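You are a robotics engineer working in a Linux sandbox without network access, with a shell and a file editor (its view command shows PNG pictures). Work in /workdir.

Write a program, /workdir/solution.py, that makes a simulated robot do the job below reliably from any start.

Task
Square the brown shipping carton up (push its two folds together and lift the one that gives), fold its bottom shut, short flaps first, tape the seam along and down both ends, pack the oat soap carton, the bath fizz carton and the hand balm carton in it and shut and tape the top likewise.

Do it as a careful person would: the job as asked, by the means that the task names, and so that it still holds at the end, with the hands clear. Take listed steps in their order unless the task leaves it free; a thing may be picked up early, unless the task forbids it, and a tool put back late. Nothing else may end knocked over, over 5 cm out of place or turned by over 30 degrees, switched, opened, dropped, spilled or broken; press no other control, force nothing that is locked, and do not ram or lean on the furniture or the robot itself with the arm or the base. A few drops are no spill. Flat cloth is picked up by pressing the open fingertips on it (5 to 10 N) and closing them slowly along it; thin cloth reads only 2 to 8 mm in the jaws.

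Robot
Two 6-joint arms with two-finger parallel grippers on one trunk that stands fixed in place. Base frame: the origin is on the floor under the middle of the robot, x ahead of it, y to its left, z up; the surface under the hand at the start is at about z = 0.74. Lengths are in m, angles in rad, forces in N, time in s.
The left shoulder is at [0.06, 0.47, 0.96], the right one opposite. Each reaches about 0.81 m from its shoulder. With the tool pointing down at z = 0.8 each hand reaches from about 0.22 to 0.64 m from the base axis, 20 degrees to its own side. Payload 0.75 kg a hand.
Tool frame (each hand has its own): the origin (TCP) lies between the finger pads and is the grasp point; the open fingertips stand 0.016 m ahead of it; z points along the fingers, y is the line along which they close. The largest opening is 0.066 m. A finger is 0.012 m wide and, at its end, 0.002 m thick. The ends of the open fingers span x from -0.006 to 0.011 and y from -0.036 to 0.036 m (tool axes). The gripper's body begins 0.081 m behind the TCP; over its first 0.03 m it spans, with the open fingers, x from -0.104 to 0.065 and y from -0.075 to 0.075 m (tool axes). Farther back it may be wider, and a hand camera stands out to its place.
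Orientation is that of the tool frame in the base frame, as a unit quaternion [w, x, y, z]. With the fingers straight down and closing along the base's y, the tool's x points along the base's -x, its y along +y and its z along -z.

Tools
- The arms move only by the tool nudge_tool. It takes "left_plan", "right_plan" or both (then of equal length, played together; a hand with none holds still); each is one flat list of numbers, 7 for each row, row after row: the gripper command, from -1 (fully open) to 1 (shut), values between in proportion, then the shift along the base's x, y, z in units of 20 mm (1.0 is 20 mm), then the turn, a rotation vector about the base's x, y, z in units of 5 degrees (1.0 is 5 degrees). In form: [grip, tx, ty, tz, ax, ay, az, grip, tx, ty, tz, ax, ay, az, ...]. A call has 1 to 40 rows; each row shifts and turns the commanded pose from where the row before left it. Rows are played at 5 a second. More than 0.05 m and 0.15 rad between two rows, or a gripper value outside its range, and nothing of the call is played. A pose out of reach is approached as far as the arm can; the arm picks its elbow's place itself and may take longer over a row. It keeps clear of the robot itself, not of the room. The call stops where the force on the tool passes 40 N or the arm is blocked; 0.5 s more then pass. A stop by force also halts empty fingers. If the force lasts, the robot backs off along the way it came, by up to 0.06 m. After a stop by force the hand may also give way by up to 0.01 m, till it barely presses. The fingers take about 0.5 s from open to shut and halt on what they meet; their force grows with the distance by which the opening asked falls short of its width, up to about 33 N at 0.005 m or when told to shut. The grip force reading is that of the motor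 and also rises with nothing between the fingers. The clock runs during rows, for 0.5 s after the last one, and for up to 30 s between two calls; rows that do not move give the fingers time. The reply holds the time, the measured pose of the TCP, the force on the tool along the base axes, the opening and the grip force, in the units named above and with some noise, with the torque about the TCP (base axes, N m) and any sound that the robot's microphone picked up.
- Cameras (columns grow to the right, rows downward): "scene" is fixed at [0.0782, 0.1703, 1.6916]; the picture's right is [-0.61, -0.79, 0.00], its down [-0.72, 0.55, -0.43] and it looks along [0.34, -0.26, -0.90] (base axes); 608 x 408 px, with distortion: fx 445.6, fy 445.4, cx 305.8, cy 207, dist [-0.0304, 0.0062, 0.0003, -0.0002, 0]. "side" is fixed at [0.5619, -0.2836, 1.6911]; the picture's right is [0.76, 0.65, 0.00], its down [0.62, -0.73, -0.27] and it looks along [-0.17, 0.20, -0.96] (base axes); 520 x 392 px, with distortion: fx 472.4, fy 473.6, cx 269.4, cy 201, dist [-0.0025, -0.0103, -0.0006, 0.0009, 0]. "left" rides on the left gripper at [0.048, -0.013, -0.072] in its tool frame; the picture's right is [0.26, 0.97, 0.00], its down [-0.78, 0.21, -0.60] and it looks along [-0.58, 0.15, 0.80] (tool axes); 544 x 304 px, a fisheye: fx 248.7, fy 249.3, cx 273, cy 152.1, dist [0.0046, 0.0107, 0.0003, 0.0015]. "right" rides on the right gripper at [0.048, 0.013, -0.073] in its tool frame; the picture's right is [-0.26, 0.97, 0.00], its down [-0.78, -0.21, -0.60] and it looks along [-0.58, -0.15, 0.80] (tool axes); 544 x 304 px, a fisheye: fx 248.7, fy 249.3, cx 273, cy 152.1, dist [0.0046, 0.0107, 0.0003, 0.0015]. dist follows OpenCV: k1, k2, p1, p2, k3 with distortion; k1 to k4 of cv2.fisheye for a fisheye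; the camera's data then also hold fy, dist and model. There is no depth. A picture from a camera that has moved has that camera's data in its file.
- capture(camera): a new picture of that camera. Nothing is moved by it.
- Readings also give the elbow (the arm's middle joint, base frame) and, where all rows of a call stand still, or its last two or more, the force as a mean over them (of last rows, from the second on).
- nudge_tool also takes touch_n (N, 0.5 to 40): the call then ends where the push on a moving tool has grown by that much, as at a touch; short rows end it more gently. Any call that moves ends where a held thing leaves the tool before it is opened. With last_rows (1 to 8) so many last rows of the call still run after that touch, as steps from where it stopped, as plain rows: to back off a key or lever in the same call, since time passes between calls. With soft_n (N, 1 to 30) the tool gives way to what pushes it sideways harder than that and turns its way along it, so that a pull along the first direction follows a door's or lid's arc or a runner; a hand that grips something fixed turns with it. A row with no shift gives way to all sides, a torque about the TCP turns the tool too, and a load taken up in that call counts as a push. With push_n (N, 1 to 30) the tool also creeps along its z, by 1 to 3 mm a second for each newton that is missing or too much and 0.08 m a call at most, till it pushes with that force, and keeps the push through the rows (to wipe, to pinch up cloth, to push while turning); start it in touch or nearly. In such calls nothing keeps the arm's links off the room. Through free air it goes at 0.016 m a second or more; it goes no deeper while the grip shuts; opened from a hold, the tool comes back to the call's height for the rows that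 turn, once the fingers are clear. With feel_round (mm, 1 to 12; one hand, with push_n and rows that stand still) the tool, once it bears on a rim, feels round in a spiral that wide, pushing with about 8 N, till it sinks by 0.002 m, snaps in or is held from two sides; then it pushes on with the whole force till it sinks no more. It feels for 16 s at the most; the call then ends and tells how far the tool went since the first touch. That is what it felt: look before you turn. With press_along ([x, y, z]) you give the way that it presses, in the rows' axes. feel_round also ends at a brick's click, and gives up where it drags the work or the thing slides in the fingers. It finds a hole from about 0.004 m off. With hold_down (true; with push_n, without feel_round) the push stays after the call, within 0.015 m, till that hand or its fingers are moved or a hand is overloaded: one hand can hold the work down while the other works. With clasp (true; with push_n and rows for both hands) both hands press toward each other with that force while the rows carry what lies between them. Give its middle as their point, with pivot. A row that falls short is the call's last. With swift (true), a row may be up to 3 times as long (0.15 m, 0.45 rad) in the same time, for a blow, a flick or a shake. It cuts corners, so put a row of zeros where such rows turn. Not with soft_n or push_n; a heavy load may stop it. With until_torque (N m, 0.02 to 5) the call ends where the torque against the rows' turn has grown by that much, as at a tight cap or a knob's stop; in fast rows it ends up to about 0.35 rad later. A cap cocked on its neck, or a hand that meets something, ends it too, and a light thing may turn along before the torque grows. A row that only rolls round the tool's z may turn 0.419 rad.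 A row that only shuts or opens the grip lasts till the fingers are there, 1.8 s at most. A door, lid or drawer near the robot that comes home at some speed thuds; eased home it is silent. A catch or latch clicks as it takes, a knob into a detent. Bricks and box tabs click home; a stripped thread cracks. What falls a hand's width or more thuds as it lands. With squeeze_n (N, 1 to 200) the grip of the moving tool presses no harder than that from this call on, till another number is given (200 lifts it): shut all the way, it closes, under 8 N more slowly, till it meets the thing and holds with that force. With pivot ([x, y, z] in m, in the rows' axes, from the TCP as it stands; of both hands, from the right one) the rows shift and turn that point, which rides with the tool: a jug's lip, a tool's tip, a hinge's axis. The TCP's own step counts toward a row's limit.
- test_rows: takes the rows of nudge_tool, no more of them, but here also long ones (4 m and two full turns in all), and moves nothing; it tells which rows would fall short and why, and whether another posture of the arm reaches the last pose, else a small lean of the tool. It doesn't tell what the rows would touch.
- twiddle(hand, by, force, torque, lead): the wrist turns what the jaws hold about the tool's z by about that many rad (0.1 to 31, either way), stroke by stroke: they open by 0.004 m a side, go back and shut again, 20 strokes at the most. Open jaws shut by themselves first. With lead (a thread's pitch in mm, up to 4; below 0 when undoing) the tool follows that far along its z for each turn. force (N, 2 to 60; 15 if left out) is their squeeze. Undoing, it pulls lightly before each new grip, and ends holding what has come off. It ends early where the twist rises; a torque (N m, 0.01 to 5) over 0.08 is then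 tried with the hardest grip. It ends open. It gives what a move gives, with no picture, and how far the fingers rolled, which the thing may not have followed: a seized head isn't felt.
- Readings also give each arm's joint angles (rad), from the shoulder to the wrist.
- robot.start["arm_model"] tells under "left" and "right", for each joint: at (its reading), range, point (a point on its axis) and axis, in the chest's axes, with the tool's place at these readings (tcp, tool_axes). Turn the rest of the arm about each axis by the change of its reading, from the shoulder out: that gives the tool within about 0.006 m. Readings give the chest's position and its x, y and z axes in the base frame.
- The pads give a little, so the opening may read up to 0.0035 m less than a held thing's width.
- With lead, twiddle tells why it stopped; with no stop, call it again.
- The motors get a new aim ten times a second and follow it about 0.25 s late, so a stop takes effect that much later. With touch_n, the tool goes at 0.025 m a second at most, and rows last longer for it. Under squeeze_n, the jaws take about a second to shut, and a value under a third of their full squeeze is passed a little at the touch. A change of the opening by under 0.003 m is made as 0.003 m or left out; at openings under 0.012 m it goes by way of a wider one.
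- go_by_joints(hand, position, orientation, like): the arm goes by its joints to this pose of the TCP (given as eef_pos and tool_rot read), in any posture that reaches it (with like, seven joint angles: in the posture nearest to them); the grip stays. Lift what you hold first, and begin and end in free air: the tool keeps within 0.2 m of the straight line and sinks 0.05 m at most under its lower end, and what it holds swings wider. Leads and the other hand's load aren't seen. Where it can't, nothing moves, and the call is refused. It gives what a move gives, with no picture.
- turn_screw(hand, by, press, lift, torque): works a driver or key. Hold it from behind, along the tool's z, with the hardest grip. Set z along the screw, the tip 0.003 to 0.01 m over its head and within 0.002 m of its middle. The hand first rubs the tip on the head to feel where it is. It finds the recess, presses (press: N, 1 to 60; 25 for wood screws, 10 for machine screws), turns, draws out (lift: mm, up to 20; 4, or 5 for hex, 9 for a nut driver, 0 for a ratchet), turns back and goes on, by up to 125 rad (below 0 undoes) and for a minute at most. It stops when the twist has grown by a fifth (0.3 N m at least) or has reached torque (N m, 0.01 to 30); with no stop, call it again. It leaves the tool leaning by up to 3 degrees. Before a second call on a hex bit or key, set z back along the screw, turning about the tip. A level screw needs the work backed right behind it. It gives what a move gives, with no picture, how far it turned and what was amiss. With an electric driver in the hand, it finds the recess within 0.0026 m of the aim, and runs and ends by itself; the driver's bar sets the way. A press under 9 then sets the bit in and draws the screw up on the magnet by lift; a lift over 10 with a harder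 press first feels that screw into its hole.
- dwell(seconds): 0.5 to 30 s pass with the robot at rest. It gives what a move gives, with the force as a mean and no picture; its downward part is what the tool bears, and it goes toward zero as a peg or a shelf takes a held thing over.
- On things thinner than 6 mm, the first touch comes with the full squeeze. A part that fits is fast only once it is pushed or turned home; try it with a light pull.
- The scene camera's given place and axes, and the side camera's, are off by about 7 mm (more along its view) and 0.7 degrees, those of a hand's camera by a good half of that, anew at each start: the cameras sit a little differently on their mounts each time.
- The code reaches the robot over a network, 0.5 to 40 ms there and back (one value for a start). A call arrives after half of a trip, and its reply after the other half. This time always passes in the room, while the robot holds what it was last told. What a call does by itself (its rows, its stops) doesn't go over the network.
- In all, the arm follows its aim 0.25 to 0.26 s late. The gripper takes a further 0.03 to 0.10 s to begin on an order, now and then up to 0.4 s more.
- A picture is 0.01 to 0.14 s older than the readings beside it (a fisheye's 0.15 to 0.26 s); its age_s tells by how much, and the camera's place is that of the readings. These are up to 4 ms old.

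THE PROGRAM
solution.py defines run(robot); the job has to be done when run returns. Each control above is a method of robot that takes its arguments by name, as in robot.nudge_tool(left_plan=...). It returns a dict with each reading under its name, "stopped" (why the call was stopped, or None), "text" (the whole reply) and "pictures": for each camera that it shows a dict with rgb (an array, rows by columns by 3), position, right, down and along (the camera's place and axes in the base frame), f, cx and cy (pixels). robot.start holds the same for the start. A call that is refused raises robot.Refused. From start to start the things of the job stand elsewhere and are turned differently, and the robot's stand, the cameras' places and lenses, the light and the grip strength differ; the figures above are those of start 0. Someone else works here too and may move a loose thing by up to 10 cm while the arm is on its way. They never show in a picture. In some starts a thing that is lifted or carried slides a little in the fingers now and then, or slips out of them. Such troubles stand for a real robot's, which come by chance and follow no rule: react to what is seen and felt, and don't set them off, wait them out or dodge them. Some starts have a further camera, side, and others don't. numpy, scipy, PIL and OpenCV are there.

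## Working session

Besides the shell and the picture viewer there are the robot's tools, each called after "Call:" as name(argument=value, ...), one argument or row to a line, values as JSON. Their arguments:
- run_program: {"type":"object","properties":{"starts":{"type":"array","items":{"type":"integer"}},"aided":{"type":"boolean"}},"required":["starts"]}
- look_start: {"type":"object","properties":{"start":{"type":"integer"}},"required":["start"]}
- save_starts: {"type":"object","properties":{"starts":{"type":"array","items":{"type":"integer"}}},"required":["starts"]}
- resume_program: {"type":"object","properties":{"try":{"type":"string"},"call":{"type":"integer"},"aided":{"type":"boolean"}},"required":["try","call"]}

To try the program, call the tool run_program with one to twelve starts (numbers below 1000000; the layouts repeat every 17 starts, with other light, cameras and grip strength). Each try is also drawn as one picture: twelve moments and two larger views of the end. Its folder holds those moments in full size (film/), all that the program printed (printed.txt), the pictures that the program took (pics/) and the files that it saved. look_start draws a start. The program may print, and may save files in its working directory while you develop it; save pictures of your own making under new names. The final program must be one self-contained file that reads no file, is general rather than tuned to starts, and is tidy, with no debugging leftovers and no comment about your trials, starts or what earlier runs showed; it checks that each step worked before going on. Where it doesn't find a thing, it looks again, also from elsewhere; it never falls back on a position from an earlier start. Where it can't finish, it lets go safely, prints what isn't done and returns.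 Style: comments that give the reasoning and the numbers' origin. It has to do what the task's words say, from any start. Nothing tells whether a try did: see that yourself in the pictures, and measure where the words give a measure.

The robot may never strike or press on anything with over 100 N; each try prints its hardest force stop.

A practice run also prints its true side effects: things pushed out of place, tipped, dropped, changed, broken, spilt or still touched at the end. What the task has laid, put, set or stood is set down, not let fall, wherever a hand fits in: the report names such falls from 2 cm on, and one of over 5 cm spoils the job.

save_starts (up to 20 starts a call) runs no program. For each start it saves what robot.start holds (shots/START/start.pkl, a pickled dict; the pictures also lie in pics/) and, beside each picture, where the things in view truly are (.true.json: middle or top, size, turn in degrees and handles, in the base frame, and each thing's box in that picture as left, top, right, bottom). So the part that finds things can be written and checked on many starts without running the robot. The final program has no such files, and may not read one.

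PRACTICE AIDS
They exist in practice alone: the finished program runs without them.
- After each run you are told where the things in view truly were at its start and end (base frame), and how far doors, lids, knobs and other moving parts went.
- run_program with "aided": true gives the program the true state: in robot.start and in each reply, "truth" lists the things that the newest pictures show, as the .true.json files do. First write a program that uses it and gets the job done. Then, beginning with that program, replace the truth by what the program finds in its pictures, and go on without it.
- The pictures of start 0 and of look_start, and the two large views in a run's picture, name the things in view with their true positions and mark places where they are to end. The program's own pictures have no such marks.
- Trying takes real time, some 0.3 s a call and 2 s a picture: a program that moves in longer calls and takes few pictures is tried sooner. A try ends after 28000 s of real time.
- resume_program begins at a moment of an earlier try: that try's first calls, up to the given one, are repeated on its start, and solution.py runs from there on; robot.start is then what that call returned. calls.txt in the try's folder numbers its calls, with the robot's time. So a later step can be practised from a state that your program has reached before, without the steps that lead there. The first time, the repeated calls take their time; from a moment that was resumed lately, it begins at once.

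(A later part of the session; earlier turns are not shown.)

```bash
cd /workdir; cat src/30_camera.py src/50_things.py
```

```text
# ======================================================================================
# The hand cameras and their calibration
# ======================================================================================

class View:
    """A picture from a hand's camera, with the readings that tell where it was taken."""

    def __init__(self, rig, arm, rest=2):
        rig.move({arm: arm.aim}, rest=rest)  # the picture is up to 0.26 s older than the readings
        picture = rig.call("capture", camera=arm.name)["pictures"][arm.name]
        self.arm, self.rgb, self.dist = arm, picture["rgb"], picture["dist"]
        self.focal, self.centre = vec(picture["f"], picture["fy"]), vec(picture["cx"], picture["cy"])
        self.angles, self.residue, self.gap = arm.angles, arm.residue, arm.gap
        self.place()
        self.develop()

    def develop(self):
        """Colours as logarithms, which shadows only shift, and a mask without the robot."""
        rgb = cv2.GaussianBlur(self.rgb.astype(np.float32), (0, 0), 0.8)
        red, green, blue = np.moveaxis(np.log(rgb + 12), -1, 0)
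        # Wood, card and tape differ only in warmth; tint is whatever leads off that line.
        self.warmth = red - blue
        self.tint = red - green - 0.43 * self.warmth
        self.tones = np.dstack([(red + green + blue) / 3, 2.5 * self.warmth, 3 * self.tint])
        grey = (np.abs(self.tint) < 0.12) & (np.abs(self.warmth) < 0.2)
        dark = (rgb.max(-1) < np.where(grey, 105, 45)).astype(np.uint8)
        robot = cv2.morphologyEx(dark, cv2.MORPH_OPEN, np.ones((5, 5), np.uint8))
        self.clear = 1 - cv2.dilate(robot, np.ones((7, 7), np.uint8))

    def place(self):
        errors = self.arm.errors
        hand, mount = self.arm.links(self.angles + errors[:6])[0], MOUNT[self.arm.name]
        self.hand = Frame(hand.p + self.residue, hand.R)
        self.eye = self.hand @ Frame(mount.p + errors[6:9], turned(errors[9:12]) @ mount.R)

    def spread(self, angle):
        """The fisheye's distortion factor at an angle off its axis."""
        return 1 + sum(k * angle ** (2 * n + 2) for n, k in enumerate(self.dist))

    def pixels(self, points):
        local = self.eye.local(points)
        out = length(local[..., :2]) + 1e-12
        angle = np.arctan2(out, local[..., 2])
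        return local[..., :2] * (angle * self.spread(angle) / out)[..., None] * self.focal + self.centre

    def read(self, image, pixels):
        """What an image of this view holds at rows of pixels, and where that can be trusted."""
        x, y = np.moveaxis(pixels.astype(np.float32), -1, 0)
        return cv2.remap(image, x, y, cv2.INTER_LINEAR), cv2.remap(self.clear, x, y, cv2.INTER_NEAREST) > 0

    def bearings(self, pixels):
        """Unit rays in the camera's own axes."""
        flat = (pixels - self.centre) / self.focal
        angle = out = length(flat) + 1e-12
        for _ in range(6):
            angle = out / self.spread(angle)
        return np.concatenate([flat * (np.sin(angle) / out)[..., None], np.cos(angle)[..., None]], -1)


def looking(arm, eye, target, roll=0.0):
    """The aim that puts a hand's camera at `eye` with `target` in view above the fingers."""
    mount = MOUNT[arm.name]
    sight = mount.R @ vec(0, -np.sin(14 * DEG), np.cos(14 * DEG))
    R = axes_from(target - eye, Rz(roll * DEG) @ -X - Z / 2) @ axes_from(sight, X).T
    return Aim(eye - R @ mount.p, R, WIDEST)


def features(views):
    """SIFT features of one camera's views, except on the fingers, which are dark in them all."""
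    lit = np.percentile([v.rgb.max(-1) for v in views], 80, axis=0) > 95
    mask = cv2.erode(lit.astype(np.uint8), np.ones((9, 9), np.uint8))
    sift = cv2.SIFT_create(1500, contrastThreshold=0.015, enable_precise_upscale=True)
    found = []
    for view in views:
        points, looks = sift.detectAndCompute(cv2.cvtColor(view.rgb, cv2.COLOR_RGB2GRAY), mask)
        if len(points) > 10:
            found.append((view, view.bearings(np.array([p.pt for p in points])),
                          np.sqrt(looks / looks.sum(1, keepdims=True))))
    return found


def matches(first, second, gate, ratio):
    """Bearings of features that look alike and whose rays pass within `gate` rad of each other."""
    (a, bearings_a, looks_a), (b, bearings_b, looks_b) = first, second
    rays_a, rays_b, base = bearings_a @ a.eye.R.T, bearings_b @ b.eye.R.T, unit(b.eye.p - a.eye.p)
    normals = unit(np.cross(base, rays_a))
    meet = ((np.abs(normals @ rays_b.T) < gate) & (np.cross(normals, base) @ rays_b.T > 0)
            & ((rays_a @ base)[:, None] > rays_b @ base - gate))
    unlike = np.sqrt(np.maximum(2 - 2 * np.where(meet, looks_a @ looks_b.T, 0), 0))
    rows = np.arange(len(unlike))
    best, second_best = np.argpartition(unlike, 1, axis=1)[:, :2].T
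    good = ((unlike[rows, best] < np.minimum(0.42, ratio * unlike[rows, second_best]))
            & (unlike.argmin(0)[best] == rows))
    return bearings_a[good], bearings_b[best[good]]


def calibrate(rig, views):
    """Find both arms' errors from the rule that two rays to one feature must meet.

    The readings are off by degrees at the wrist, which is centimetres at the fingertips, but
    mostly as constant offsets of the joints. Returns the features' places.
    """
    found = [f for arm in rig.arms for f in features([v for v in views if v.arm is arm])]
    # How large the errors are expected to be, after the robot's description.
    prior = np.tile(np.repeat([1.2 * DEG, 3 * DEG, 0.0025, 0.3 * DEG, 0.004], 3), 2)

    def leverage(view):
        """How the camera's place and turn change with each of the 30 errors."""
        own = np.hstack([view.arm.jacobian(view.angles + view.arm.errors[:6], view.eye.p),
                         np.kron(np.eye(2), view.hand.R), np.eye(6, 3)])
        return np.hstack([own * (view.arm is arm) for arm in rig.arms])

    # Each round matches anew within a narrower gate, and tolerates ever smaller misses (rad).
    for gate, ratio, tolerances in ((0.2, 0.72, np.geomspace(0.06, 0.004, 10)),
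                                    (0.02, 0.75, np.geomspace(0.008, 0.003, 4)),
                                    (0.008, 0.8, np.geomspace(0.003, 0.002, 4))):
        pairs = [(a[0], b[0], *matches(a, b, gate, ratio)) for a, b in itertools.combinations(found, 2)
                 if length(a[0].eye.p - b[0].eye.p) > 0.03]
        pairs = [pair for pair in pairs if len(pair[2]) >= 5]
        if len(pairs) < len(views):
            raise Trouble("too few features to calibrate the arms")
        for tolerance in tolerances:
            errors = np.concatenate([arm.errors for arm in rig.arms])
            normal, slope, places = np.diag(prior ** -2), errors / prior ** 2, []
            levers = {view: leverage(view) for view in views}
            for first, second, a, b in pairs:
                a, b, base = a @ first.eye.R.T, b @ second.eye.R.T, second.eye.p - first.eye.p
                na, nb, ab = np.cross(base, a), np.cross(base, b), np.cross(a, b)
                size = np.hypot(length(na), length(nb))[:, None]
                miss = (ab @ base)[:, None] / size
                by_base = ab - miss * (np.cross(a, na) + np.cross(b, nb)) / size
                by_a = np.cross(a, -nb - miss * np.cross(na, base) / size)
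                by_b = np.cross(b, na - miss * np.cross(nb, base) / size)
                J = (np.hstack([-by_base, by_a]) @ levers[first] + np.hstack([by_base, by_b]) @ levers[second]) / size
                weighted = J / (1 + (miss / tolerance) ** 2) ** 2 / (3 * tolerance) ** 2
                normal, slope = normal + weighted.T @ J, slope + weighted.T @ miss[:, 0]
                sure = (np.abs(miss[:, 0]) < tolerance) & (length(ab) > 0.15)
                places.append((first.eye.p + a * ((nb * ab).sum(1) / length(ab) ** 2)[:, None])[sure])
            rig.left.errors, rig.right.errors = np.split(errors - np.linalg.solve(normal, slope), 2)
            for view in views:
                view.place()
    return np.vstack(places)


# Camera place, spot looked at on the table, and roll in degrees. The set swings every joint
# widely, as the calibration needs, and stays 0.16 m above the table. It shows the goods
# (left), the carton (middle) and the tape gun (right) from at least three sides each.
SURVEY = {
    "left": ((0.21, 0.34, 1.16, 0.43, 0.19, 70), (0.28, 0.39, 0.98, 0.47, -0.16, 80),
             (0.45, 0.40, 0.99, 0.49, -0.06, 30), (0.25, 0.31, 0.96, 0.51, -0.20, -70),
             (0.32, 0.11, 0.98, 0.46, -0.22, -70), (0.35, 0.07, 1.03, 0.51, -0.16, -70),
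             (0.39, -0.04, 1.11, 0.45, -0.21, 80), (0.38, 0.03, 1.11, 0.41, 0.13, 60),
             (0.30, 0.18, 1.16, 0.46, 0.16, -70)),
    "right": ((0.35, -0.04, 1.01, 0.47, -0.07, 10), (0.35, -0.15, 1.03, 0.49, -0.13, 80),
              (0.41, -0.13, 1.09, 0.53, -0.72, -70), (0.37, -0.27, 1.16, 0.57, -0.62, -50),
              (0.22, -0.28, 1.03, 0.50, -0.14, -80), (0.21, -0.35, 0.99, 0.52, -0.12, -80),
              (0.21, -0.53, 0.96, 0.55, -0.20, 80), (0.23, -0.60, 0.99, 0.49, -0.05, -30),
              (0.38, -0.60, 1.22, 0.53, -0.46, -70))}


def survey(rig, scatter=0.0):
    """Look round with each hand in turn; `scatter` varies the places for a second round."""
    views = []
    for arm in rig.right, rig.left:
        rig.park(rig.other(arm))
        for *eye, x, y, roll in SURVEY[arm.name]:
            eye = eye + scatter * rig.random.uniform((-1, -1, 0), (0, 1, 1))
            rig.travel({arm: (looking(arm, eye, vec(x, y, TABLE), roll), 1)})
            views.append(View(rig, arm))
    return views
# ======================================================================================
# The things on the table. Their sizes were measured in calibrated pictures.
# ======================================================================================

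# The carton's frame lies on the table under its middle: u (x) runs along its length, away
# from the left arm, and v (y) across it. Sizes are between the middles of the walls.
HALF_LENGTH, HALF_WIDTH, DEPTH, FLAP, CARD = 0.112, 0.077, 0.101, 0.076, 0.0035
UNDER = 0.004        # the short flaps hinge this much lower, to go under the long ones
RIGHT_FOLD = 0.26    # u of the flat carton's far fold; its near one is at -END
END = HALF_LENGTH + CARD / 2  # u of an end wall's outer face
# Flap angles from upright, inward: the short ones at -u and +u, the long ones at -v and +v.
OPEN, TUCKED, SHUT = DEG * vec(0, 0, 0, 0), DEG * vec(90, 90, 0, 0), DEG * vec(90, 90, 90, 90)


def flat_shape():
    """The border of the upper layer: a short and a long wall, with slots between their flaps."""
    half = 0.001 * vec((-113, 0, 6), (-113, 50, 6), (-109, 50, 6), (-109, 123.5, 6), (38, 123.5, 11),
                       (38, 51, 11), (42, 51, 12), (42, 126.5, 12), (256, 126.5, 12), (256, 50, 12),
                       (260, 50, 12), (260, 0, 12))
    return np.array([line(a, b) for border in (half, half * (1, -1, 1)) for a, b in zip(border, border[1:])])


def tube_shape(upper, lower):
    """The squared carton about its middle, with the flaps at both ends folded as given.
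    A crease that was never folded does not show, so there the flap is part of its wall."""
    plates = []
    for side in -1, 1:
        for long, out, along, half in ((0, side * X, Y, HALF_LENGTH), (1, side * Y, X, HALF_WIDTH)):
            width, rise = HALF_LENGTH + HALF_WIDTH - half, DEPTH / 2 - UNDER * (1 - long)
            corner, ends = half * out - width * along, []
            for up, angles in (Z, upper), (-Z, lower):
                angle = angles[2 * long + (side > 0)]
                ends.append((rise if angle else rise + FLAP) * up)
                if angle:
                    plates.append(plate(corner + rise * up + 0.002 * along, (2 * width - 0.004) * along,
                                        FLAP * (np.cos(angle) * up - np.sin(angle) * out)))
            plates.append(plate(corner + ends[1], 2 * width * along, ends[0] - ends[1]))
    return np.array(plates)


@dataclass(frozen=True)
class Carton:
    """Where the carton is and how far the work on it has got."""

    frame: Frame
    posture: str = "flat"  # then "lying" (squared), "bottom up", "on its side" and "upright"
    flaps: np.ndarray = field(default_factory=OPEN.copy)  # those at its upper end
    skew: float = 0.0      # how far its end walls, going up or toward +v, lean toward +u
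    taped: bool = False    # at its upper end, so that no flap shows

    def but(self, **changes):
        return replace(self, **changes)

    @property
    def lies(self):
        return self.posture in ("lying", "on its side")

    @property
    def rim(self):
        """Height of the upper long flaps' hinges; bottom up, it stands on its top flaps."""
        return DEPTH + (FLAP if self.posture == "bottom up" else CARD)

    @property
    def mouth(self):
        return self.frame @ Frame(self.rim * Z, np.eye(3))

    def shape(self):
        if self.posture == "flat":
            return flat_shape()
        leaning = np.array([X, Rz(-self.skew) @ Y, Z])
        if self.taped:
            size = vec(2 * END, 2 * HALF_WIDTH + CARD, self.rim + CARD / 2)
            return cuboid(size, size * Z / 2) @ leaning
        shape = tube_shape(self.flaps, SHUT if self.posture in ("on its side", "upright") else OPEN)
        if self.lies:
            return (shape + HALF_WIDTH * Y) @ leaning @ Rx(90 * DEG).T + CARD / 2 * Z
        return shape @ leaning + (self.rim - DEPTH / 2) * Z

    def outline(self):
        """Points along all its edges."""
        shape = self.frame.world(self.shape())
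        return points_on(shape, *stations(shape, 0.02))[0]

    def blocks(self):
        corners = self.shape().reshape(-1, 3)
        return [Block(corners.min(0) - CARD / 2, corners.max(0) + CARD / 2, self.frame)]


def fit_carton(views, guess, spread):
    """The carton as the views show it, the share of its edges found, the doubt about its place,
    and its height error. `spread` is how far off the guess may be."""
    def carton_at(x, y, yaw, height, skew, *flaps):
        return guess.but(frame=on_table(x, y, yaw, height), skew=skew, flaps=flaps * np.sign(guess.flaps))

    def shape_at(*numbers):
        carton = carton_at(*numbers)
        return carton.frame.world(carton.shape())

    (x, y, yaw, height, *angles), found, doubt = fit(
        shape_at, (*guess.frame.p[:2], guess.frame.yaw, 0, guess.skew, *guess.flaps),
        (spread, spread, 5 * spread, 0.003, 10 * spread, *[6 * DEG] * 4), tones(views), (16, 12, 8, 5, 3, 2.5))
    return carton_at(x, y, yaw, 0, *angles), found, doubt[:2].max(), height


def find_carton(views, expected, reach=0.12, turn=36 * DEG):
    """The carton near where it is expected, the share of its edges found, and its height error."""
    yaws = expected.frame.yaw + np.arange(-turn, turn + DEG, 3 * DEG)
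    carton, found, doubt, height = max((fit_carton(views, expected.but(frame=on_table(*place)), 0.01) for place
                                        in likely_places(expected.shape(), views, expected.frame.p, reach, yaws)),
                                       key=lambda result: result[1])
    # One face alone can fit well and still leave the place open.
    return carton, found * (doubt < 0.0015), height


# The goods: name, colour of the pack, size. They lie on a board 8 mm thick.
GOODS = {"oat soap carton": ("yellow", vec(0.086, 0.052, 0.032)),
         "bath fizz carton": ("purple", vec(0.104, 0.048, 0.040)),
         "hand balm carton": ("teal", vec(0.128, 0.038, 0.034))}
BOARD = vec(0.18, 0.24, 0.008)


def find_good(views, name, near, reach, floor=TABLE, behind=()):
    """A pack as a block with its long side along x, or None. It may have tipped on its side."""
    colour, size = GOODS[name]
    images, results = painted(views, colour), []
    for patch in patches(images, near, reach, floor + 0.02)[:2]:
        middle = patch.mean(0)
        along = np.linalg.svd(patch - middle, full_matrices=False)[2][0]
        for sides, turn in itertools.product((size, size[[0, 2, 1]]), (0, 35 * DEG, -35 * DEG)):
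            def shape_at(*numbers):
                return on_table(*numbers).world(cuboid(sides))

            spread = (0.02, 0.02, 20 * DEG, 0.004)
            guess = (*middle[:2], np.arctan2(along[1], along[0]) + turn, floor - TABLE + sides[2] / 2)
            numbers, outline, _ = fit(shape_at, guess, spread, images, (20, 12, 8, 5, 3), behind)
            numbers, edges, _ = fit(shape_at, numbers, spread, tones(views), (3, 2.5), behind)
            if outline > 0.3 and edges > 0.5:
                results.append((outline + edges, Block(-sides / 2, sides / 2, on_table(*numbers))))
            if outline + edges > 1.3:
                break
    return max(results, key=lambda result: result[0])[1] if results else None


def find_board(views, goods):
    """The board under the goods, which lie in a row across it."""
    middle = np.mean([good.frame.p for good in goods], 0)
    shape = plate(BOARD * (-0.5, -0.5, 1), BOARD * X, BOARD * Y)[None]
    cover = np.vstack([good.frame.world(cuboid(2 * good.half)) for good in goods])
    fits = [fit(lambda *numbers: on_table(*numbers).world(shape), place, (0.01, 0.01, 3 * DEG), tones(views),
                (8, 5, 3), cover) for place in likely_places(shape, views, middle, 0.06, np.arange(0, 180, 4) * DEG, 2)]
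    return Block(BOARD * (-0.5, -0.5, 0), BOARD * (0.5, 0.5, 1), on_table(*max(fits, key=lambda r: r[1])[0]))


# The tape gun's frame: origin in the middle of its roller, x toward its nose, y toward the
# roll, z along the roller. It lies on its side, with z up.
ROLLER, ROLL = 0.012, vec(-0.1048, 0.0593, 0)
HANDLE, HANDLE_SIZE = vec(-0.2283, 0.0308, 0), vec(0.127, 0.019, 0.0275)
GUN_HEIGHT, GUN_WEIGHT, GUN_MIDDLE = 0.028, 4.5, vec(-0.115, 0.045, 0)
GUN_SHAPE = np.vstack([ring(0.054, ROLL + 0.026 * Z), ring(0.0365, ROLL + 0.0275 * Z), cuboid(HANDLE_SIZE, HANDLE)])


def gun_blocks(frame):
    return [Block(ROLL - (0.052, 0.052, 0.028), ROLL + (0.052, 0.052, 0.029), frame),
            Block(vec(-0.175, -0.002, -0.028), vec(-0.05, 0.06, -0.022), frame),  # side plate
            Block(vec(-0.05, -0.012, -0.028), vec(0.012, 0.03, 0.027), frame),    # tape, roller and blade
            Block(HANDLE - HANDLE_SIZE / 2, HANDLE + HANDLE_SIZE / 2, frame)]


def find_gun(views, near, reach):
    """The frame of the gun as it lies, or None. The red handle and hub give the first guess."""
    results = []
    for patch in patches(painted(views, "red"), near, reach, TABLE + 0.045)[:3]:
        middle = patch.mean(0)
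        _, extent, (along, *_) = np.linalg.svd(patch - middle, full_matrices=False)
        for turn in (0, np.pi) if extent[0] > 2 * extent[1] else ():
            yaw = np.arctan2(along[1], along[0]) + turn
            numbers, found, _ = fit(lambda *n: on_table(*n).world(GUN_SHAPE - HANDLE), (*middle[:2], yaw, GUN_HEIGHT),
                                    (0.015, 0.015, 6 * DEG, 0.003), tones(views), (16, 12, 8, 5, 3, 2.5))
            frame = on_table(*numbers) @ Frame(-HANDLE, np.eye(3))
            if found > 0.55 and patches(painted(views, "orange"), frame(*ROLL), 0.04, TABLE + 0.045):
                results.append((found, frame))
    return max(results, key=lambda result: result[0])[1] if results else None


def find_leaflet(points, random):
    """The instruction sheet that leans behind the work: the steep plane with the most features."""
    points = points[(np.abs(points - (0.75, -0.2, TABLE + 0.15)) < (0.3, 0.45, 0.13)).all(1)]
    trios = points[random.integers(len(points), size=(400, 3))]
    normals = unit(np.cross(trios[:, 1] - trios[:, 0], trios[:, 2] - trios[:, 0]) + 1e-12)
    near = np.abs(normals @ points.T - (normals * trios[:, 0]).sum(1)[:, None]) < 0.004
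    face = points[near[np.argmax(near.sum(1) * (np.abs(normals[:, 2]) < 0.8))]]
    back = np.linalg.svd(face - face.mean(0), full_matrices=False)[2][2]
    frame = Frame(face.mean(0), axes_from(back * np.sign(back[0]), Z))
    low, high = np.percentile(frame.local(face), (0.5, 99.5), axis=0)
    return Block(vec(low[0] - 0.05, low[1] - 0.025, -0.002), vec(high[0] + 0.03, high[1] + 0.025, 0.1), frame)
```

```bash
cd /workdir; cat src/55_cell.py src/60_moving.py src/62_squaring.py
```

```text
# ======================================================================================
# Knowing where the things are, and choosing where to work
# ======================================================================================

@dataclass(frozen=True)
class Way:
    """The aims that a hand will pass, in the frame of its work. It may take any style among
    the `swivels` and `spins` (see `Aim.within`), and come close to the things it `touches`."""

    arm: Arm
    aims: list
    swivels: tuple = (0,)
    spins: tuple = (0,)
    touches: tuple = ("carton",)
    holds: np.ndarray = None  # points on what it will then carry, in the tool's axes


@dataclass(frozen=True)
class Needs:
    """What a step needs of the carton's site: ways for the hands, and room for `swept` points.
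    The search for a site begins at the `usual` one, which follows from the arms' reach."""

    ways: list
    swept: np.ndarray
    usual: Frame = None


class Cell(Rig):
    """The rig, together with what it knows of the things."""

    def __init__(self, robot):
        super().__init__(robot)
        self.carton = self.gun = None
        self.home = None     # where the gun belongs, from when it is picked up until it is back
        self.hanging = None  # how the gun sits in the right hand (see `gun_grip`)
        self.sealed, self.packed = [], []  # the postures in which tape was seen to hold; the goods inside

    def note_carton(self, carton):
        self.carton, self.things["carton"] = carton, carton.blocks()

    def note_gun(self, frame):
        self.gun, self.things["tape gun"] = frame, gun_blocks(frame)

    def judge(self, way, site, enough=1.0, floor=-np.inf):
        """The best style for a way at a site: its ease, the style, and the wrist's bend.

        An ease of 1 means 10 degrees short of every joint's end and 15 mm clear of all things.
        The search ends at `enough`, and spends no time on what is under `floor`.
        """
        arm, blocks, best = way.arm, self.blocks(*way.touches), (floor, None, None)
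        for style in itertools.product(way.swivels, way.spins):
            aims = [aim.within(site, *style) for aim in way.aims]
            room, bend = arm.best_bend(aims)
            ease = room / (10 * DEG)
            for aim in aims:
                if ease > best[0]:
                    points = arm.shape(arm.solve(aim.tip, aim.R, bend), aim.gap, way.holds, bare=0.03)
                    ease = min(ease, clearance(points, blocks) / 0.015)
            if ease > best[0]:
                best = ease, style, bend
            if ease >= enough:
                break
        return best

    def ease(self, needs, site, floor=-np.inf):
        """The least ease among the ways and the swept room of `needs`, up to 1."""
        least = min(1, clearance(site.world(needs.swept), self.blocks("table", "carton")) / 0.015)
        for way in needs.ways:
            if least > floor:
                least = min(least, self.judge(way, site, least, floor)[0])
        return least

    def look(self, arm, target, distance=0.34, unlike=(), side=Z, cone=1.2):
        """A picture of `target` from a free place near the hand, but away from earlier views.

        The place lies toward `side`, give or take `cone` as much sideways. A hand that holds
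        something down stays where it is.
        """
        if arm.busy:
            return [View(self, arm)]

        def cost(aim):
            eye = Frame(aim.tip, aim.R)(*MOUNT[arm.name].p)
            novelty = min([0.15] + [length(eye - view.eye.p) for view in unlike])
            return np.abs(arm.solve(aim.tip, aim.R) - arm.q) @ SWING - 8 * novelty

        other = self.other(arm)
        neighbour = cKDTree(other.shape(other.q, other.gap, other.held))
        gap = WIDEST if arm.held is None else arm.aim.gap
        aims = [looking(arm, target + distance * unit(side + cone * self.random.uniform(-1, 1, 3) * (1, 1, 0)), target,
                        self.random.uniform(-100, 100)).but(gap=gap) for _ in range(400)]
        for aim in sorted(aims, key=cost):
            q = arm.solve(aim.tip, aim.R)
            if arm.room(q) > 8 * DEG:
                points, sight = arm.shape(q, gap, arm.held), np.linspace(aim.tip, target, 8)
                if clearance(points, self.blocks()) > 0.04 and neighbour.query([*points, *sight])[0].min() > 0.05:
                    route = self.route(arm, aim, 1, attempts=40)
                    if route:
                        self.follow(arm, route, gap)
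                        return [View(self, arm)]
        return []


def identify(cell, views, points):
    """Find every thing in the calibrated views, and level the calibration on their heights."""
    carton, found, height = find_carton(views, Carton(on_table(0.4, -0.15, -90 * DEG)), 0.22, 66 * DEG)
    goods = {name: find_good(views, name, vec(0.45, 0.1), 0.4, TABLE + BOARD[2]) for name in GOODS}
    gun = find_gun(views, vec(0.45, -0.5), 0.4)
    missing = [name for name, thing in {"flat carton": found > 0.55, "tape gun": gun, **goods}.items() if not thing]
    if missing:
        raise Trouble("cannot find the " + " and the ".join(missing))
    level = np.mean([height, gun.p[2] - TABLE - GUN_HEIGHT]
                    + [good.frame.p[2] - good.half[2] - TABLE - BOARD[2] for good in goods.values()])
    for arm in cell.arms:
        arm.errors[14] -= level
        arm.aim = arm.aim.shifted(-level * Z)
    for view in views:
        view.place()
    cell.note_carton(carton)
    cell.note_gun(on_table(*gun.p[:2], gun.yaw, GUN_HEIGHT))
    cell.things.update({name: [good] for name, good in goods.items()})
    cell.things["board"] = [find_board(views, goods.values())]
    cell.things["leaflet"] = [find_leaflet(points - level * Z, cell.random)]


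def take_stock(cell):
    """Calibrate the arms and find the things; what is missed is looked for from other places."""
    # Until they are found: room for low things anywhere, and for tall ones at the back.
    cell.things["unknown"] = [Block((0.15, -0.8, 0.7), (1, 0.6, 0.86)), Block((0.55, -0.6, 0.7), (1, 0.2, 1.01))]
    cell.park(*cell.arms)
    views = survey(cell, scatter=0.03 if cell.left.errors.any() else 0.0)
    identify(cell, views, calibrate(cell, views))
    del cell.things["unknown"]


def locate(cell, *expected):
    """Find the carton, in one of the expected states, with both hands' cameras from ever more places."""
    views = []
    for reach in 0.06, 0.12, 0.2:
        for arm in cell.arms:
            views += cell.look(arm, expected[0].outline().mean(0), unlike=views)
        if len(views) > 2 or len(expected) == 1:
            carton, found, _ = max((find_carton(views, state, reach) for state in expected), key=lambda result: result[1])
            if found > 0.55:
                return cell.note_carton(carton)
    raise Trouble("cannot find the carton")


def apart(first, second):
    """About how far a carton's ends move between two frames."""
    return length(first.p - second.p) + HALF_LENGTH * abs(wrapped(first.yaw - second.yaw))


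def between(first, second, part):
    return on_table(*(first.p + part * (second.p - first.p))[:2], first.yaw + part * wrapped(second.yaw - first.yaw))


class Stance:
    """Hands that have gone to the first aims of their ways, and now work in the site's frame."""

    def __init__(self, cell, site, *ways):
        self.cell, self.site = cell, site
        choices = [cell.judge(way, site, enough=1.2) for way in ways]
        if min(ease for ease, _, _ in choices) <= 0:
            raise Trouble("the hands have no room there")
        self.styles = {way.arm: style for way, (_, style, _) in zip(ways, choices)}
        cell.travel({way.arm: (way.aims[0].within(site, *style), bend) for way, (_, style, bend) in zip(ways, choices)})

    def move(self, ways, **options):
        return self.cell.move({arm: [aim.within(self.site, *self.styles[arm]) for aim in listed(way)]
                               for arm, way in ways.items()}, **options)

    def tip(self, arm):
        return self.site.local(arm.tip)


def stand_by(cell, *ways):
    """Take a stance at the carton and look once more: someone may have moved it meanwhile.

    From so near, the views can confirm its place, but are too narrow to find a new one.
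    """
    stance = Stance(cell, cell.carton.frame, *ways)
    views = [View(cell, arm) for arm in stance.styles if arm.held is None]
    views = views or cell.look(cell.left, cell.carton.outline().mean(0), 0.38)
    carton, found, *_ = fit_carton(views, cell.carton, 0.003)
    if found > 0.42 and apart(stance.site, carton.frame) < 0.007:
        if len(views) > 1:
            cell.note_carton(carton)
            stance.site = carton.frame
        return stance
    locate(cell, cell.carton)
    if apart(stance.site, cell.carton.frame) > 0.015:
        raise Trouble("the carton was not where it had been seen")
    return Stance(cell, cell.carton.frame, *ways)


def still_there(view, frame, shape, name):
    """A thing's frame, refined by a last view from near by; trouble if it has been moved."""
    def frame_at(*numbers):
        return frame @ Frame(vec(*numbers[:3]), Rz(numbers[3]))

    numbers, found, _ = fit(lambda *n: frame_at(*n).world(shape), np.zeros(4), (0.003, 0.003, 0.001, DEG), tones([view]), (12, 8, 5, 3))
    if found < 0.4 or length(numbers[:3]) > 0.007:
        raise Trouble(f"the {name} was not where it had been seen")
    return frame_at(*numbers)
# ======================================================================================
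# Moving the carton. The two arms share only a small part of the table, so each step first
# has the carton brought to a site that suits it.
#
# A fingertip has a good hold on card when it points within 16 degrees of square at it, or
# when it is tipped so far that the finger's back touches. In between it slides.
# ======================================================================================

SWIVELS, EITHER_WAY = (0, -12, 12, -24, 24), (0, 180)


def floppy(cell):
    """Until its bottom is taped, the table's friction would shear or trip the squared carton."""
    return cell.carton.posture != "flat" and not cell.sealed


def sliding(cell, goal, arm, touch, push, swivels=SWIVELS):
    """A hand's way while the carton slides to `goal`, in the frame of its present site:
    above, near, touching, pushing, going along in stages, and all that in reverse."""
    start = cell.carton.frame
    stages = [start.inverse() @ between(start, goal, part) for part in np.linspace(0, 1, 5)]
    coming = [touch.shifted(0.08 * Z - 0.04 * unit(push)), touch.shifted(-0.015 * unit(push)), touch, touch.but(push=push)]
    along = [coming[-1].shifted(0.008 * floppy(cell) * Z).within(stage) for stage in stages]
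    return Way(arm, coming + along + [aim.within(stages[-1]) for aim in coming[::-1]], swivels, EITHER_WAY)


def dragging(cell, goal):
    """The flat carton under the right fingertips. They cannot turn it; they only twist on it."""
    touch = Aim(vec((RIGHT_FOLD - END) / 2, 0, 0.012), slanted(90, 0), WIDEST)
    return [sliding(cell, goal, cell.right, touch, -7 * Z, (0, -45, 45, 90))]


def clasping(cell, goal):
    """The carton's ends between the backs of the fingers: below where the tape comes, but so
    high that the hands' rails pass over the flaps."""
    carton = cell.carton
    height = max(0.085, carton.shape()[..., 2].max() - 0.1)
    lean = height * np.tan(carton.skew) * carton.lies
    spots = (vec(lean - END, 0, height), 35), (vec(lean + END, 0, height), 35)
    if carton.posture == "flat":  # off the middle, where the platform leaves the right hand room
        spots = (vec(-END, 0, 0.002), 32), (vec(RIGHT_FOLD, 0.04, 0.002), 25)
    squeeze = 6 * unit(spots[0][0] - spots[1][0])
    return [sliding(cell, goal, arm, Aim(tip, slanted(90 + 90 * arm.side, slant, 90 * arm.side)), arm.side * squeeze)
            for arm, (tip, slant) in zip(cell.arms, spots)]


def carry(cell, stance, ways, lifts):
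    """Follow the ways of a clasp or a drag. Going up, the arms lag by as much as 15 mm, and
    unequally. So at each of the aims numbered in `lifts`, their heights are put right."""
    def follow(first, last, **options):
        stance.move({way.arm: way.aims[first:last] for way in ways}, **options)

    follow(1, 2, rest=2)
    cell.trim(*stance.styles)
    follow(2, 4, step=0.005)
    biases = {arm: arm.bias for arm in stance.styles}
    for first, last in zip([3, *lifts], [*lifts, -5]):
        follow(first + 1, last + 1, step=0.008, turn=4 * DEG, rest=2)
        if last > 0:
            cell.trim(*stance.styles, only=Z, within=0.003)
    for arm, bias in biases.items():
        arm.bias = bias
    follow(-4, -3, step=0.006, rest=2)
    follow(-3, None, step=0.012, rest=0)


def shift(cell, goal, means):
    """Slide the carton over the table to `goal`, and look where it has got to."""
    stance = stand_by(cell, *means(cell, goal))
    carry(cell, stance, means(cell, goal), [4] * floppy(cell))
    cell.note_carton(cell.carton.but(frame=goal))
    locate(cell, cell.carton)


def search_site(cell, needs, means):
    """A site with good ease that is not needlessly far, and its ease: by trying at random,
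    first round the usual site and then ever closer round the best one."""
    here, best = cell.carton.frame, (-np.inf, None, None)
    outline = here.local(cell.carton.outline())
    for k, scale in enumerate([*[1.2] * 100, *np.geomspace(1, 0.1, 250)]):
        near = needs.usual if k < 100 else best[1]
        x, y, yaw = (*near.p[:2], near.yaw) + scale * cell.random.normal(size=3) * (0.03, 0.05, 12 * DEG)
        site = on_table(x, y, here.yaw if means is dragging else yaw)
        floor = best[0] + apart(here, site)
        ease = cell.ease(needs, site, floor) if floor < 1 else floor
        if ease > floor:
            # The way there needs only half as much ease as the work.
            passed = [here.local(between(here, site, part).world(outline)) for part in (0.5, 0.75)]
            ease = min(ease, 2 * cell.ease(Needs(means(cell, site), np.vstack(passed)), here, floor / 2))
        if ease > floor:
            best = ease - apart(here, site), site, ease
    return best[1:]


def choose_site(cell, needs, means):
    """The search can get stuck in a poor place; then it starts over."""
    results = [search_site(cell, needs, means)]
    while len(results) < 5 and results[-1][1] < 0.6:
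        results.append(search_site(cell, needs, means))
    return max(results, key=lambda result: result[1])


def bring(cell, needs, means=clasping, least=0.15):
    """Try to have the carton stand where `needs` are met with at least that ease."""
    for _ in range(5):
        now = cell.ease(needs, cell.carton.frame)
        site, best = choose_site(cell, needs, means) if now < 0.55 else (None, 0)
        if now > max(least, 0.6 * best) or best < least:
            break
        shift(cell, site, means)
    return cell.ease(needs, cell.carton.frame) > least
# ======================================================================================
# Squaring the carton up, and rolling it over
# ======================================================================================

OVERBENT = 135 * DEG  # the creases spring back by some 45 degrees, so the walls go this far


def at_left_fold(out=0.0, up=0.0, push=0.0, slant=30):
    """Fingertips as a stop for the left fold. Pressed to the table, they cannot ride over it."""
    return Aim(vec(-END - out, 0, up), slanted(0, slant, -90), push=vec(push, 0, 0 if up else -4))


def at_right_fold(angle, out=0.0, up=0.0, push=0.0):
    """Fingertips on the right fold, which swings about the far end of the wall on the table.

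    At first they must meet the edge of the upper layer, 9 mm up; the lower one only locks.
    """
    tip = vec(RIGHT_FOLD - 0.15, 0, 0.009 + up) + (0.15 + out) * (Ry(-angle) @ X)
    return Aim(tip, slanted(180, min(45, 22 + 0.3 * angle / DEG), 90), push=-push * X)


def in_the_notch(angle, out=0.0, press=0.0):
    """The same fold has become a corner, with a notch between the edges of its two walls."""
    return at_right_fold(angle, out, up=-0.005).but(push=-press * vec(0.25, 0, 1))


def squaring_needs(cell):
    stages = [Carton(BASE, "lying", skew=90 * DEG - angle) for angle in DEG * vec(2, 20, 40, 90, 135)]
    rising = [in_the_notch(angle) for angle in np.linspace(0, OVERBENT, 4)[1:]]
    return Needs([Way(cell.left, [at_left_fold(0.04, 0.1), at_left_fold(0.012), at_left_fold(slant=38)], SWIVELS[:3], EITHER_WAY),
                  Way(cell.right, [at_right_fold(0, 0.03, 0.1), at_right_fold(0, 0.012), *rising], SWIVELS[:3], EITHER_WAY)],
                 np.vstack([stage.outline() for stage in stages]), on_table(0.39, -0.16, -85 * DEG))


def prise_open(cell, stance):
    """Push the folds together and lift the right one, until the layers part."""
    left, right = cell.arms

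    def squeeze(angle, force, up):
        stance.move({left: at_left_fold(push=force), right: at_right_fold(angle * DEG, up=up, push=force)}, step=0.005, rest=2)
        if max(length(arm.tip - arm.aim.tip) for arm in cell.arms) > 0.02:
            raise Trouble("a fingertip slipped off its fold")
        return length(right.tip - left.tip)

    # The layer's edge is 3.5 mm thick, which is too fine for the pictures: feel for the table.
    stance.move({left: at_left_fold(0.012, 0.02), right: at_right_fold(0, 0.015, 0.02)})
    stance.move({left: [at_left_fold(0.007, 0.003), at_left_fold(0.006)],
                 right: [at_right_fold(0, 0.015, -0.005), at_right_fold(0, 0.015, -0.009).but(push=-5 * Z)]}, step=0.005, rest=2)
    level = stance.tip(right)[2] - 0.0007
    for height, force in (0, 19), (0.001, 22), (-0.001, 22), (0, 26), (0.0015, 26), (-0.0015, 26):
        stance.move({left: at_left_fold(0.003), right: at_right_fold(0, 0.005, level + height)}, step=0.005, rest=2)
        cell.trim(right, within=0.0005, tries=4, only=Z)
        stance.move({right: at_right_fold(0, -0.006, level + height)}, step=0.004, rest=0)
        squeeze(0, 8, level + height)
        span = squeeze(0, force, level + height)
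        # The folds come 5 mm closer by 20 degrees, unless the carton only tilts as a whole.
        if squeeze(20, 0.7 * force, level + height) < span - 0.0027:
            return
        squeeze(0, 8, level + height)
    raise Trouble("the fold did not give")


def square(cell):
    """Open the carton into a tube, and bend its walls on past square. It may be part open already."""
    left, right = cell.arms
    needs, flat = squaring_needs(cell), cell.carton.posture == "flat"
    if flat and not bring(cell, needs, dragging, least=0.4):
        # It has to be turned as well, which takes both hands: first drag it into their reach.
        bring(cell, Needs(clasping(cell, cell.carton.frame), Carton(BASE).outline(), needs.usual), dragging)
    bring(cell, needs, least=0.15 if flat else 0.05)
    stance = stand_by(cell, *needs.ways)
    if flat:
        prise_open(cell, stance)
        opened = 20 * DEG
    else:
        opened = min(90 * DEG - cell.carton.skew, 80 * DEG)
        stance.move({left: at_left_fold(0.012, 0.02), right: in_the_notch(opened, 0.025)}, rest=2)
        cell.trim(left, right)
        stance.move({left: [at_left_fold(0.007, 0.003), at_left_fold(0.004)],
                     right: [in_the_notch(opened, out) for out in (0.01, 0)]}, step=0.004)
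    # The left hand leans back as its wall comes up. Then it has to leave, and the right one
    # pins the carton to the table.
    rising = [(at_left_fold(push=5, slant=slant), at_right_fold(angle * DEG, up=up, push=push)) for angle, slant, up, push
              in ((30, 30, 0, 5), (45, 33, 0, 5), (60, 36, 0, 5), (72, 38, -0.003, 4), (85, 38, -0.005, 4)) if angle * DEG > opened]
    rising.append((rising[-1][0], in_the_notch(85 * DEG, press=14)))
    stance.move(dict(zip(cell.arms, map(list, zip(*rising)))), step=0.005, rest=2)
    if length(right.tip - right.aim.tip) > 0.02:
        raise Trouble("the walls did not come up")
    cell.bear(right, Z)
    stance.move({left: [at_left_fold(0.005, 0.003, slant=38), at_left_fold(0.03, 0.03, slant=38), at_left_fold(0.09, 0.25)]}, rest=0)
    stance.move({right: [in_the_notch(angle, press=press) for angle, press in zip(np.linspace(85 * DEG, OVERBENT, 9),
                                                                                  np.linspace(14, 8, 9))]}, step=0.007, rest=20)
    stance.move({right: [in_the_notch(angle, out) for angle, out in zip(np.linspace(OVERBENT, 70 * DEG, 7),
                                                                        np.geomspace(0.001, 0.06, 7))]}, step=0.01)
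    cell.note_carton(Carton(stance.site, "lying", skew=4 * DEG))
    locate(cell, cell.carton)


def rolling(cell):
    """Ways for two hands that clasp the end walls, lift the carton 20 mm clear, and roll it.

    A quarter turn stands it up, and half a turn takes it from bottom up to upright. The axis
    lies so that the carton's weight helps: it ends hanging under the fingertips.
    """
    carton = cell.carton
    if carton.lies:
        axis, angles = vec(HALF_WIDTH * np.sin(carton.skew), -0.03, HALF_WIDTH + CARD / 2), np.arange(0, -91, -15)
    else:
        axis, angles = vec(0, 0, (DEPTH + FLAP) / 2), np.arange(-90, -271, -15)
    around = (carton.frame.local(carton.outline()) - axis) @ Rx((angles[0] - angles) * DEG)
    depths = -around[..., 2].min(1)
    heights = np.maximum.accumulate(depths) + 0.02
    stages = [(angles[0], axis[2]), *zip(angles, heights), (angles[-1], depths[-1] + CARD / 2)]
    ways = []
    for arm in cell.arms:
        # The hands point a little down from square at their walls, to keep off the table.
        along = [Aim(vec(axis[0] + arm.side * END, axis[1], height),
                     turned(carton.skew * Rx(angle * DEG) @ Y) @ slanted(90 + 90 * arm.side, 90 - PITCH, -arm.side * angle),
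                     push=-7 * arm.side * X) for angle, height in stages]
        coming, going = ([aim.but(push=0 * X).shifted(vec(arm.side * out, 0, up))
                          for out, up in ((0.05, 0.1), (0.015, 0.003), (0, 0))] for aim in (along[0], along[-1]))
        ways.append(Way(arm, coming + along + going[::-1], spins=(0, -90 * arm.side, 180)))
    swept = np.vstack([points + (*axis[:2], height) for points, height in zip(around[::2], heights[::2])])
    return Needs(ways, swept, on_table(0.37, -0.2, -90 * DEG))


PITCH = 6


def roll(cell):
    needs = rolling(cell)
    bring(cell, needs)
    stance = stand_by(cell, *needs.ways)
    before, ways = cell.carton, rolling(cell).ways
    carry(cell, stance, ways, [4, 6, 8])
    frame = stance.site @ Frame((ways[0].aims[-3].tip + ways[1].aims[-3].tip) / 2 * (1, 1, 0), np.eye(3))
    after = Carton(frame, "upright" if cell.sealed else "bottom up", skew=before.skew * (1 if before.lies else -1))
    cell.things["carton"] += after.blocks()
    locate(cell, after)
```

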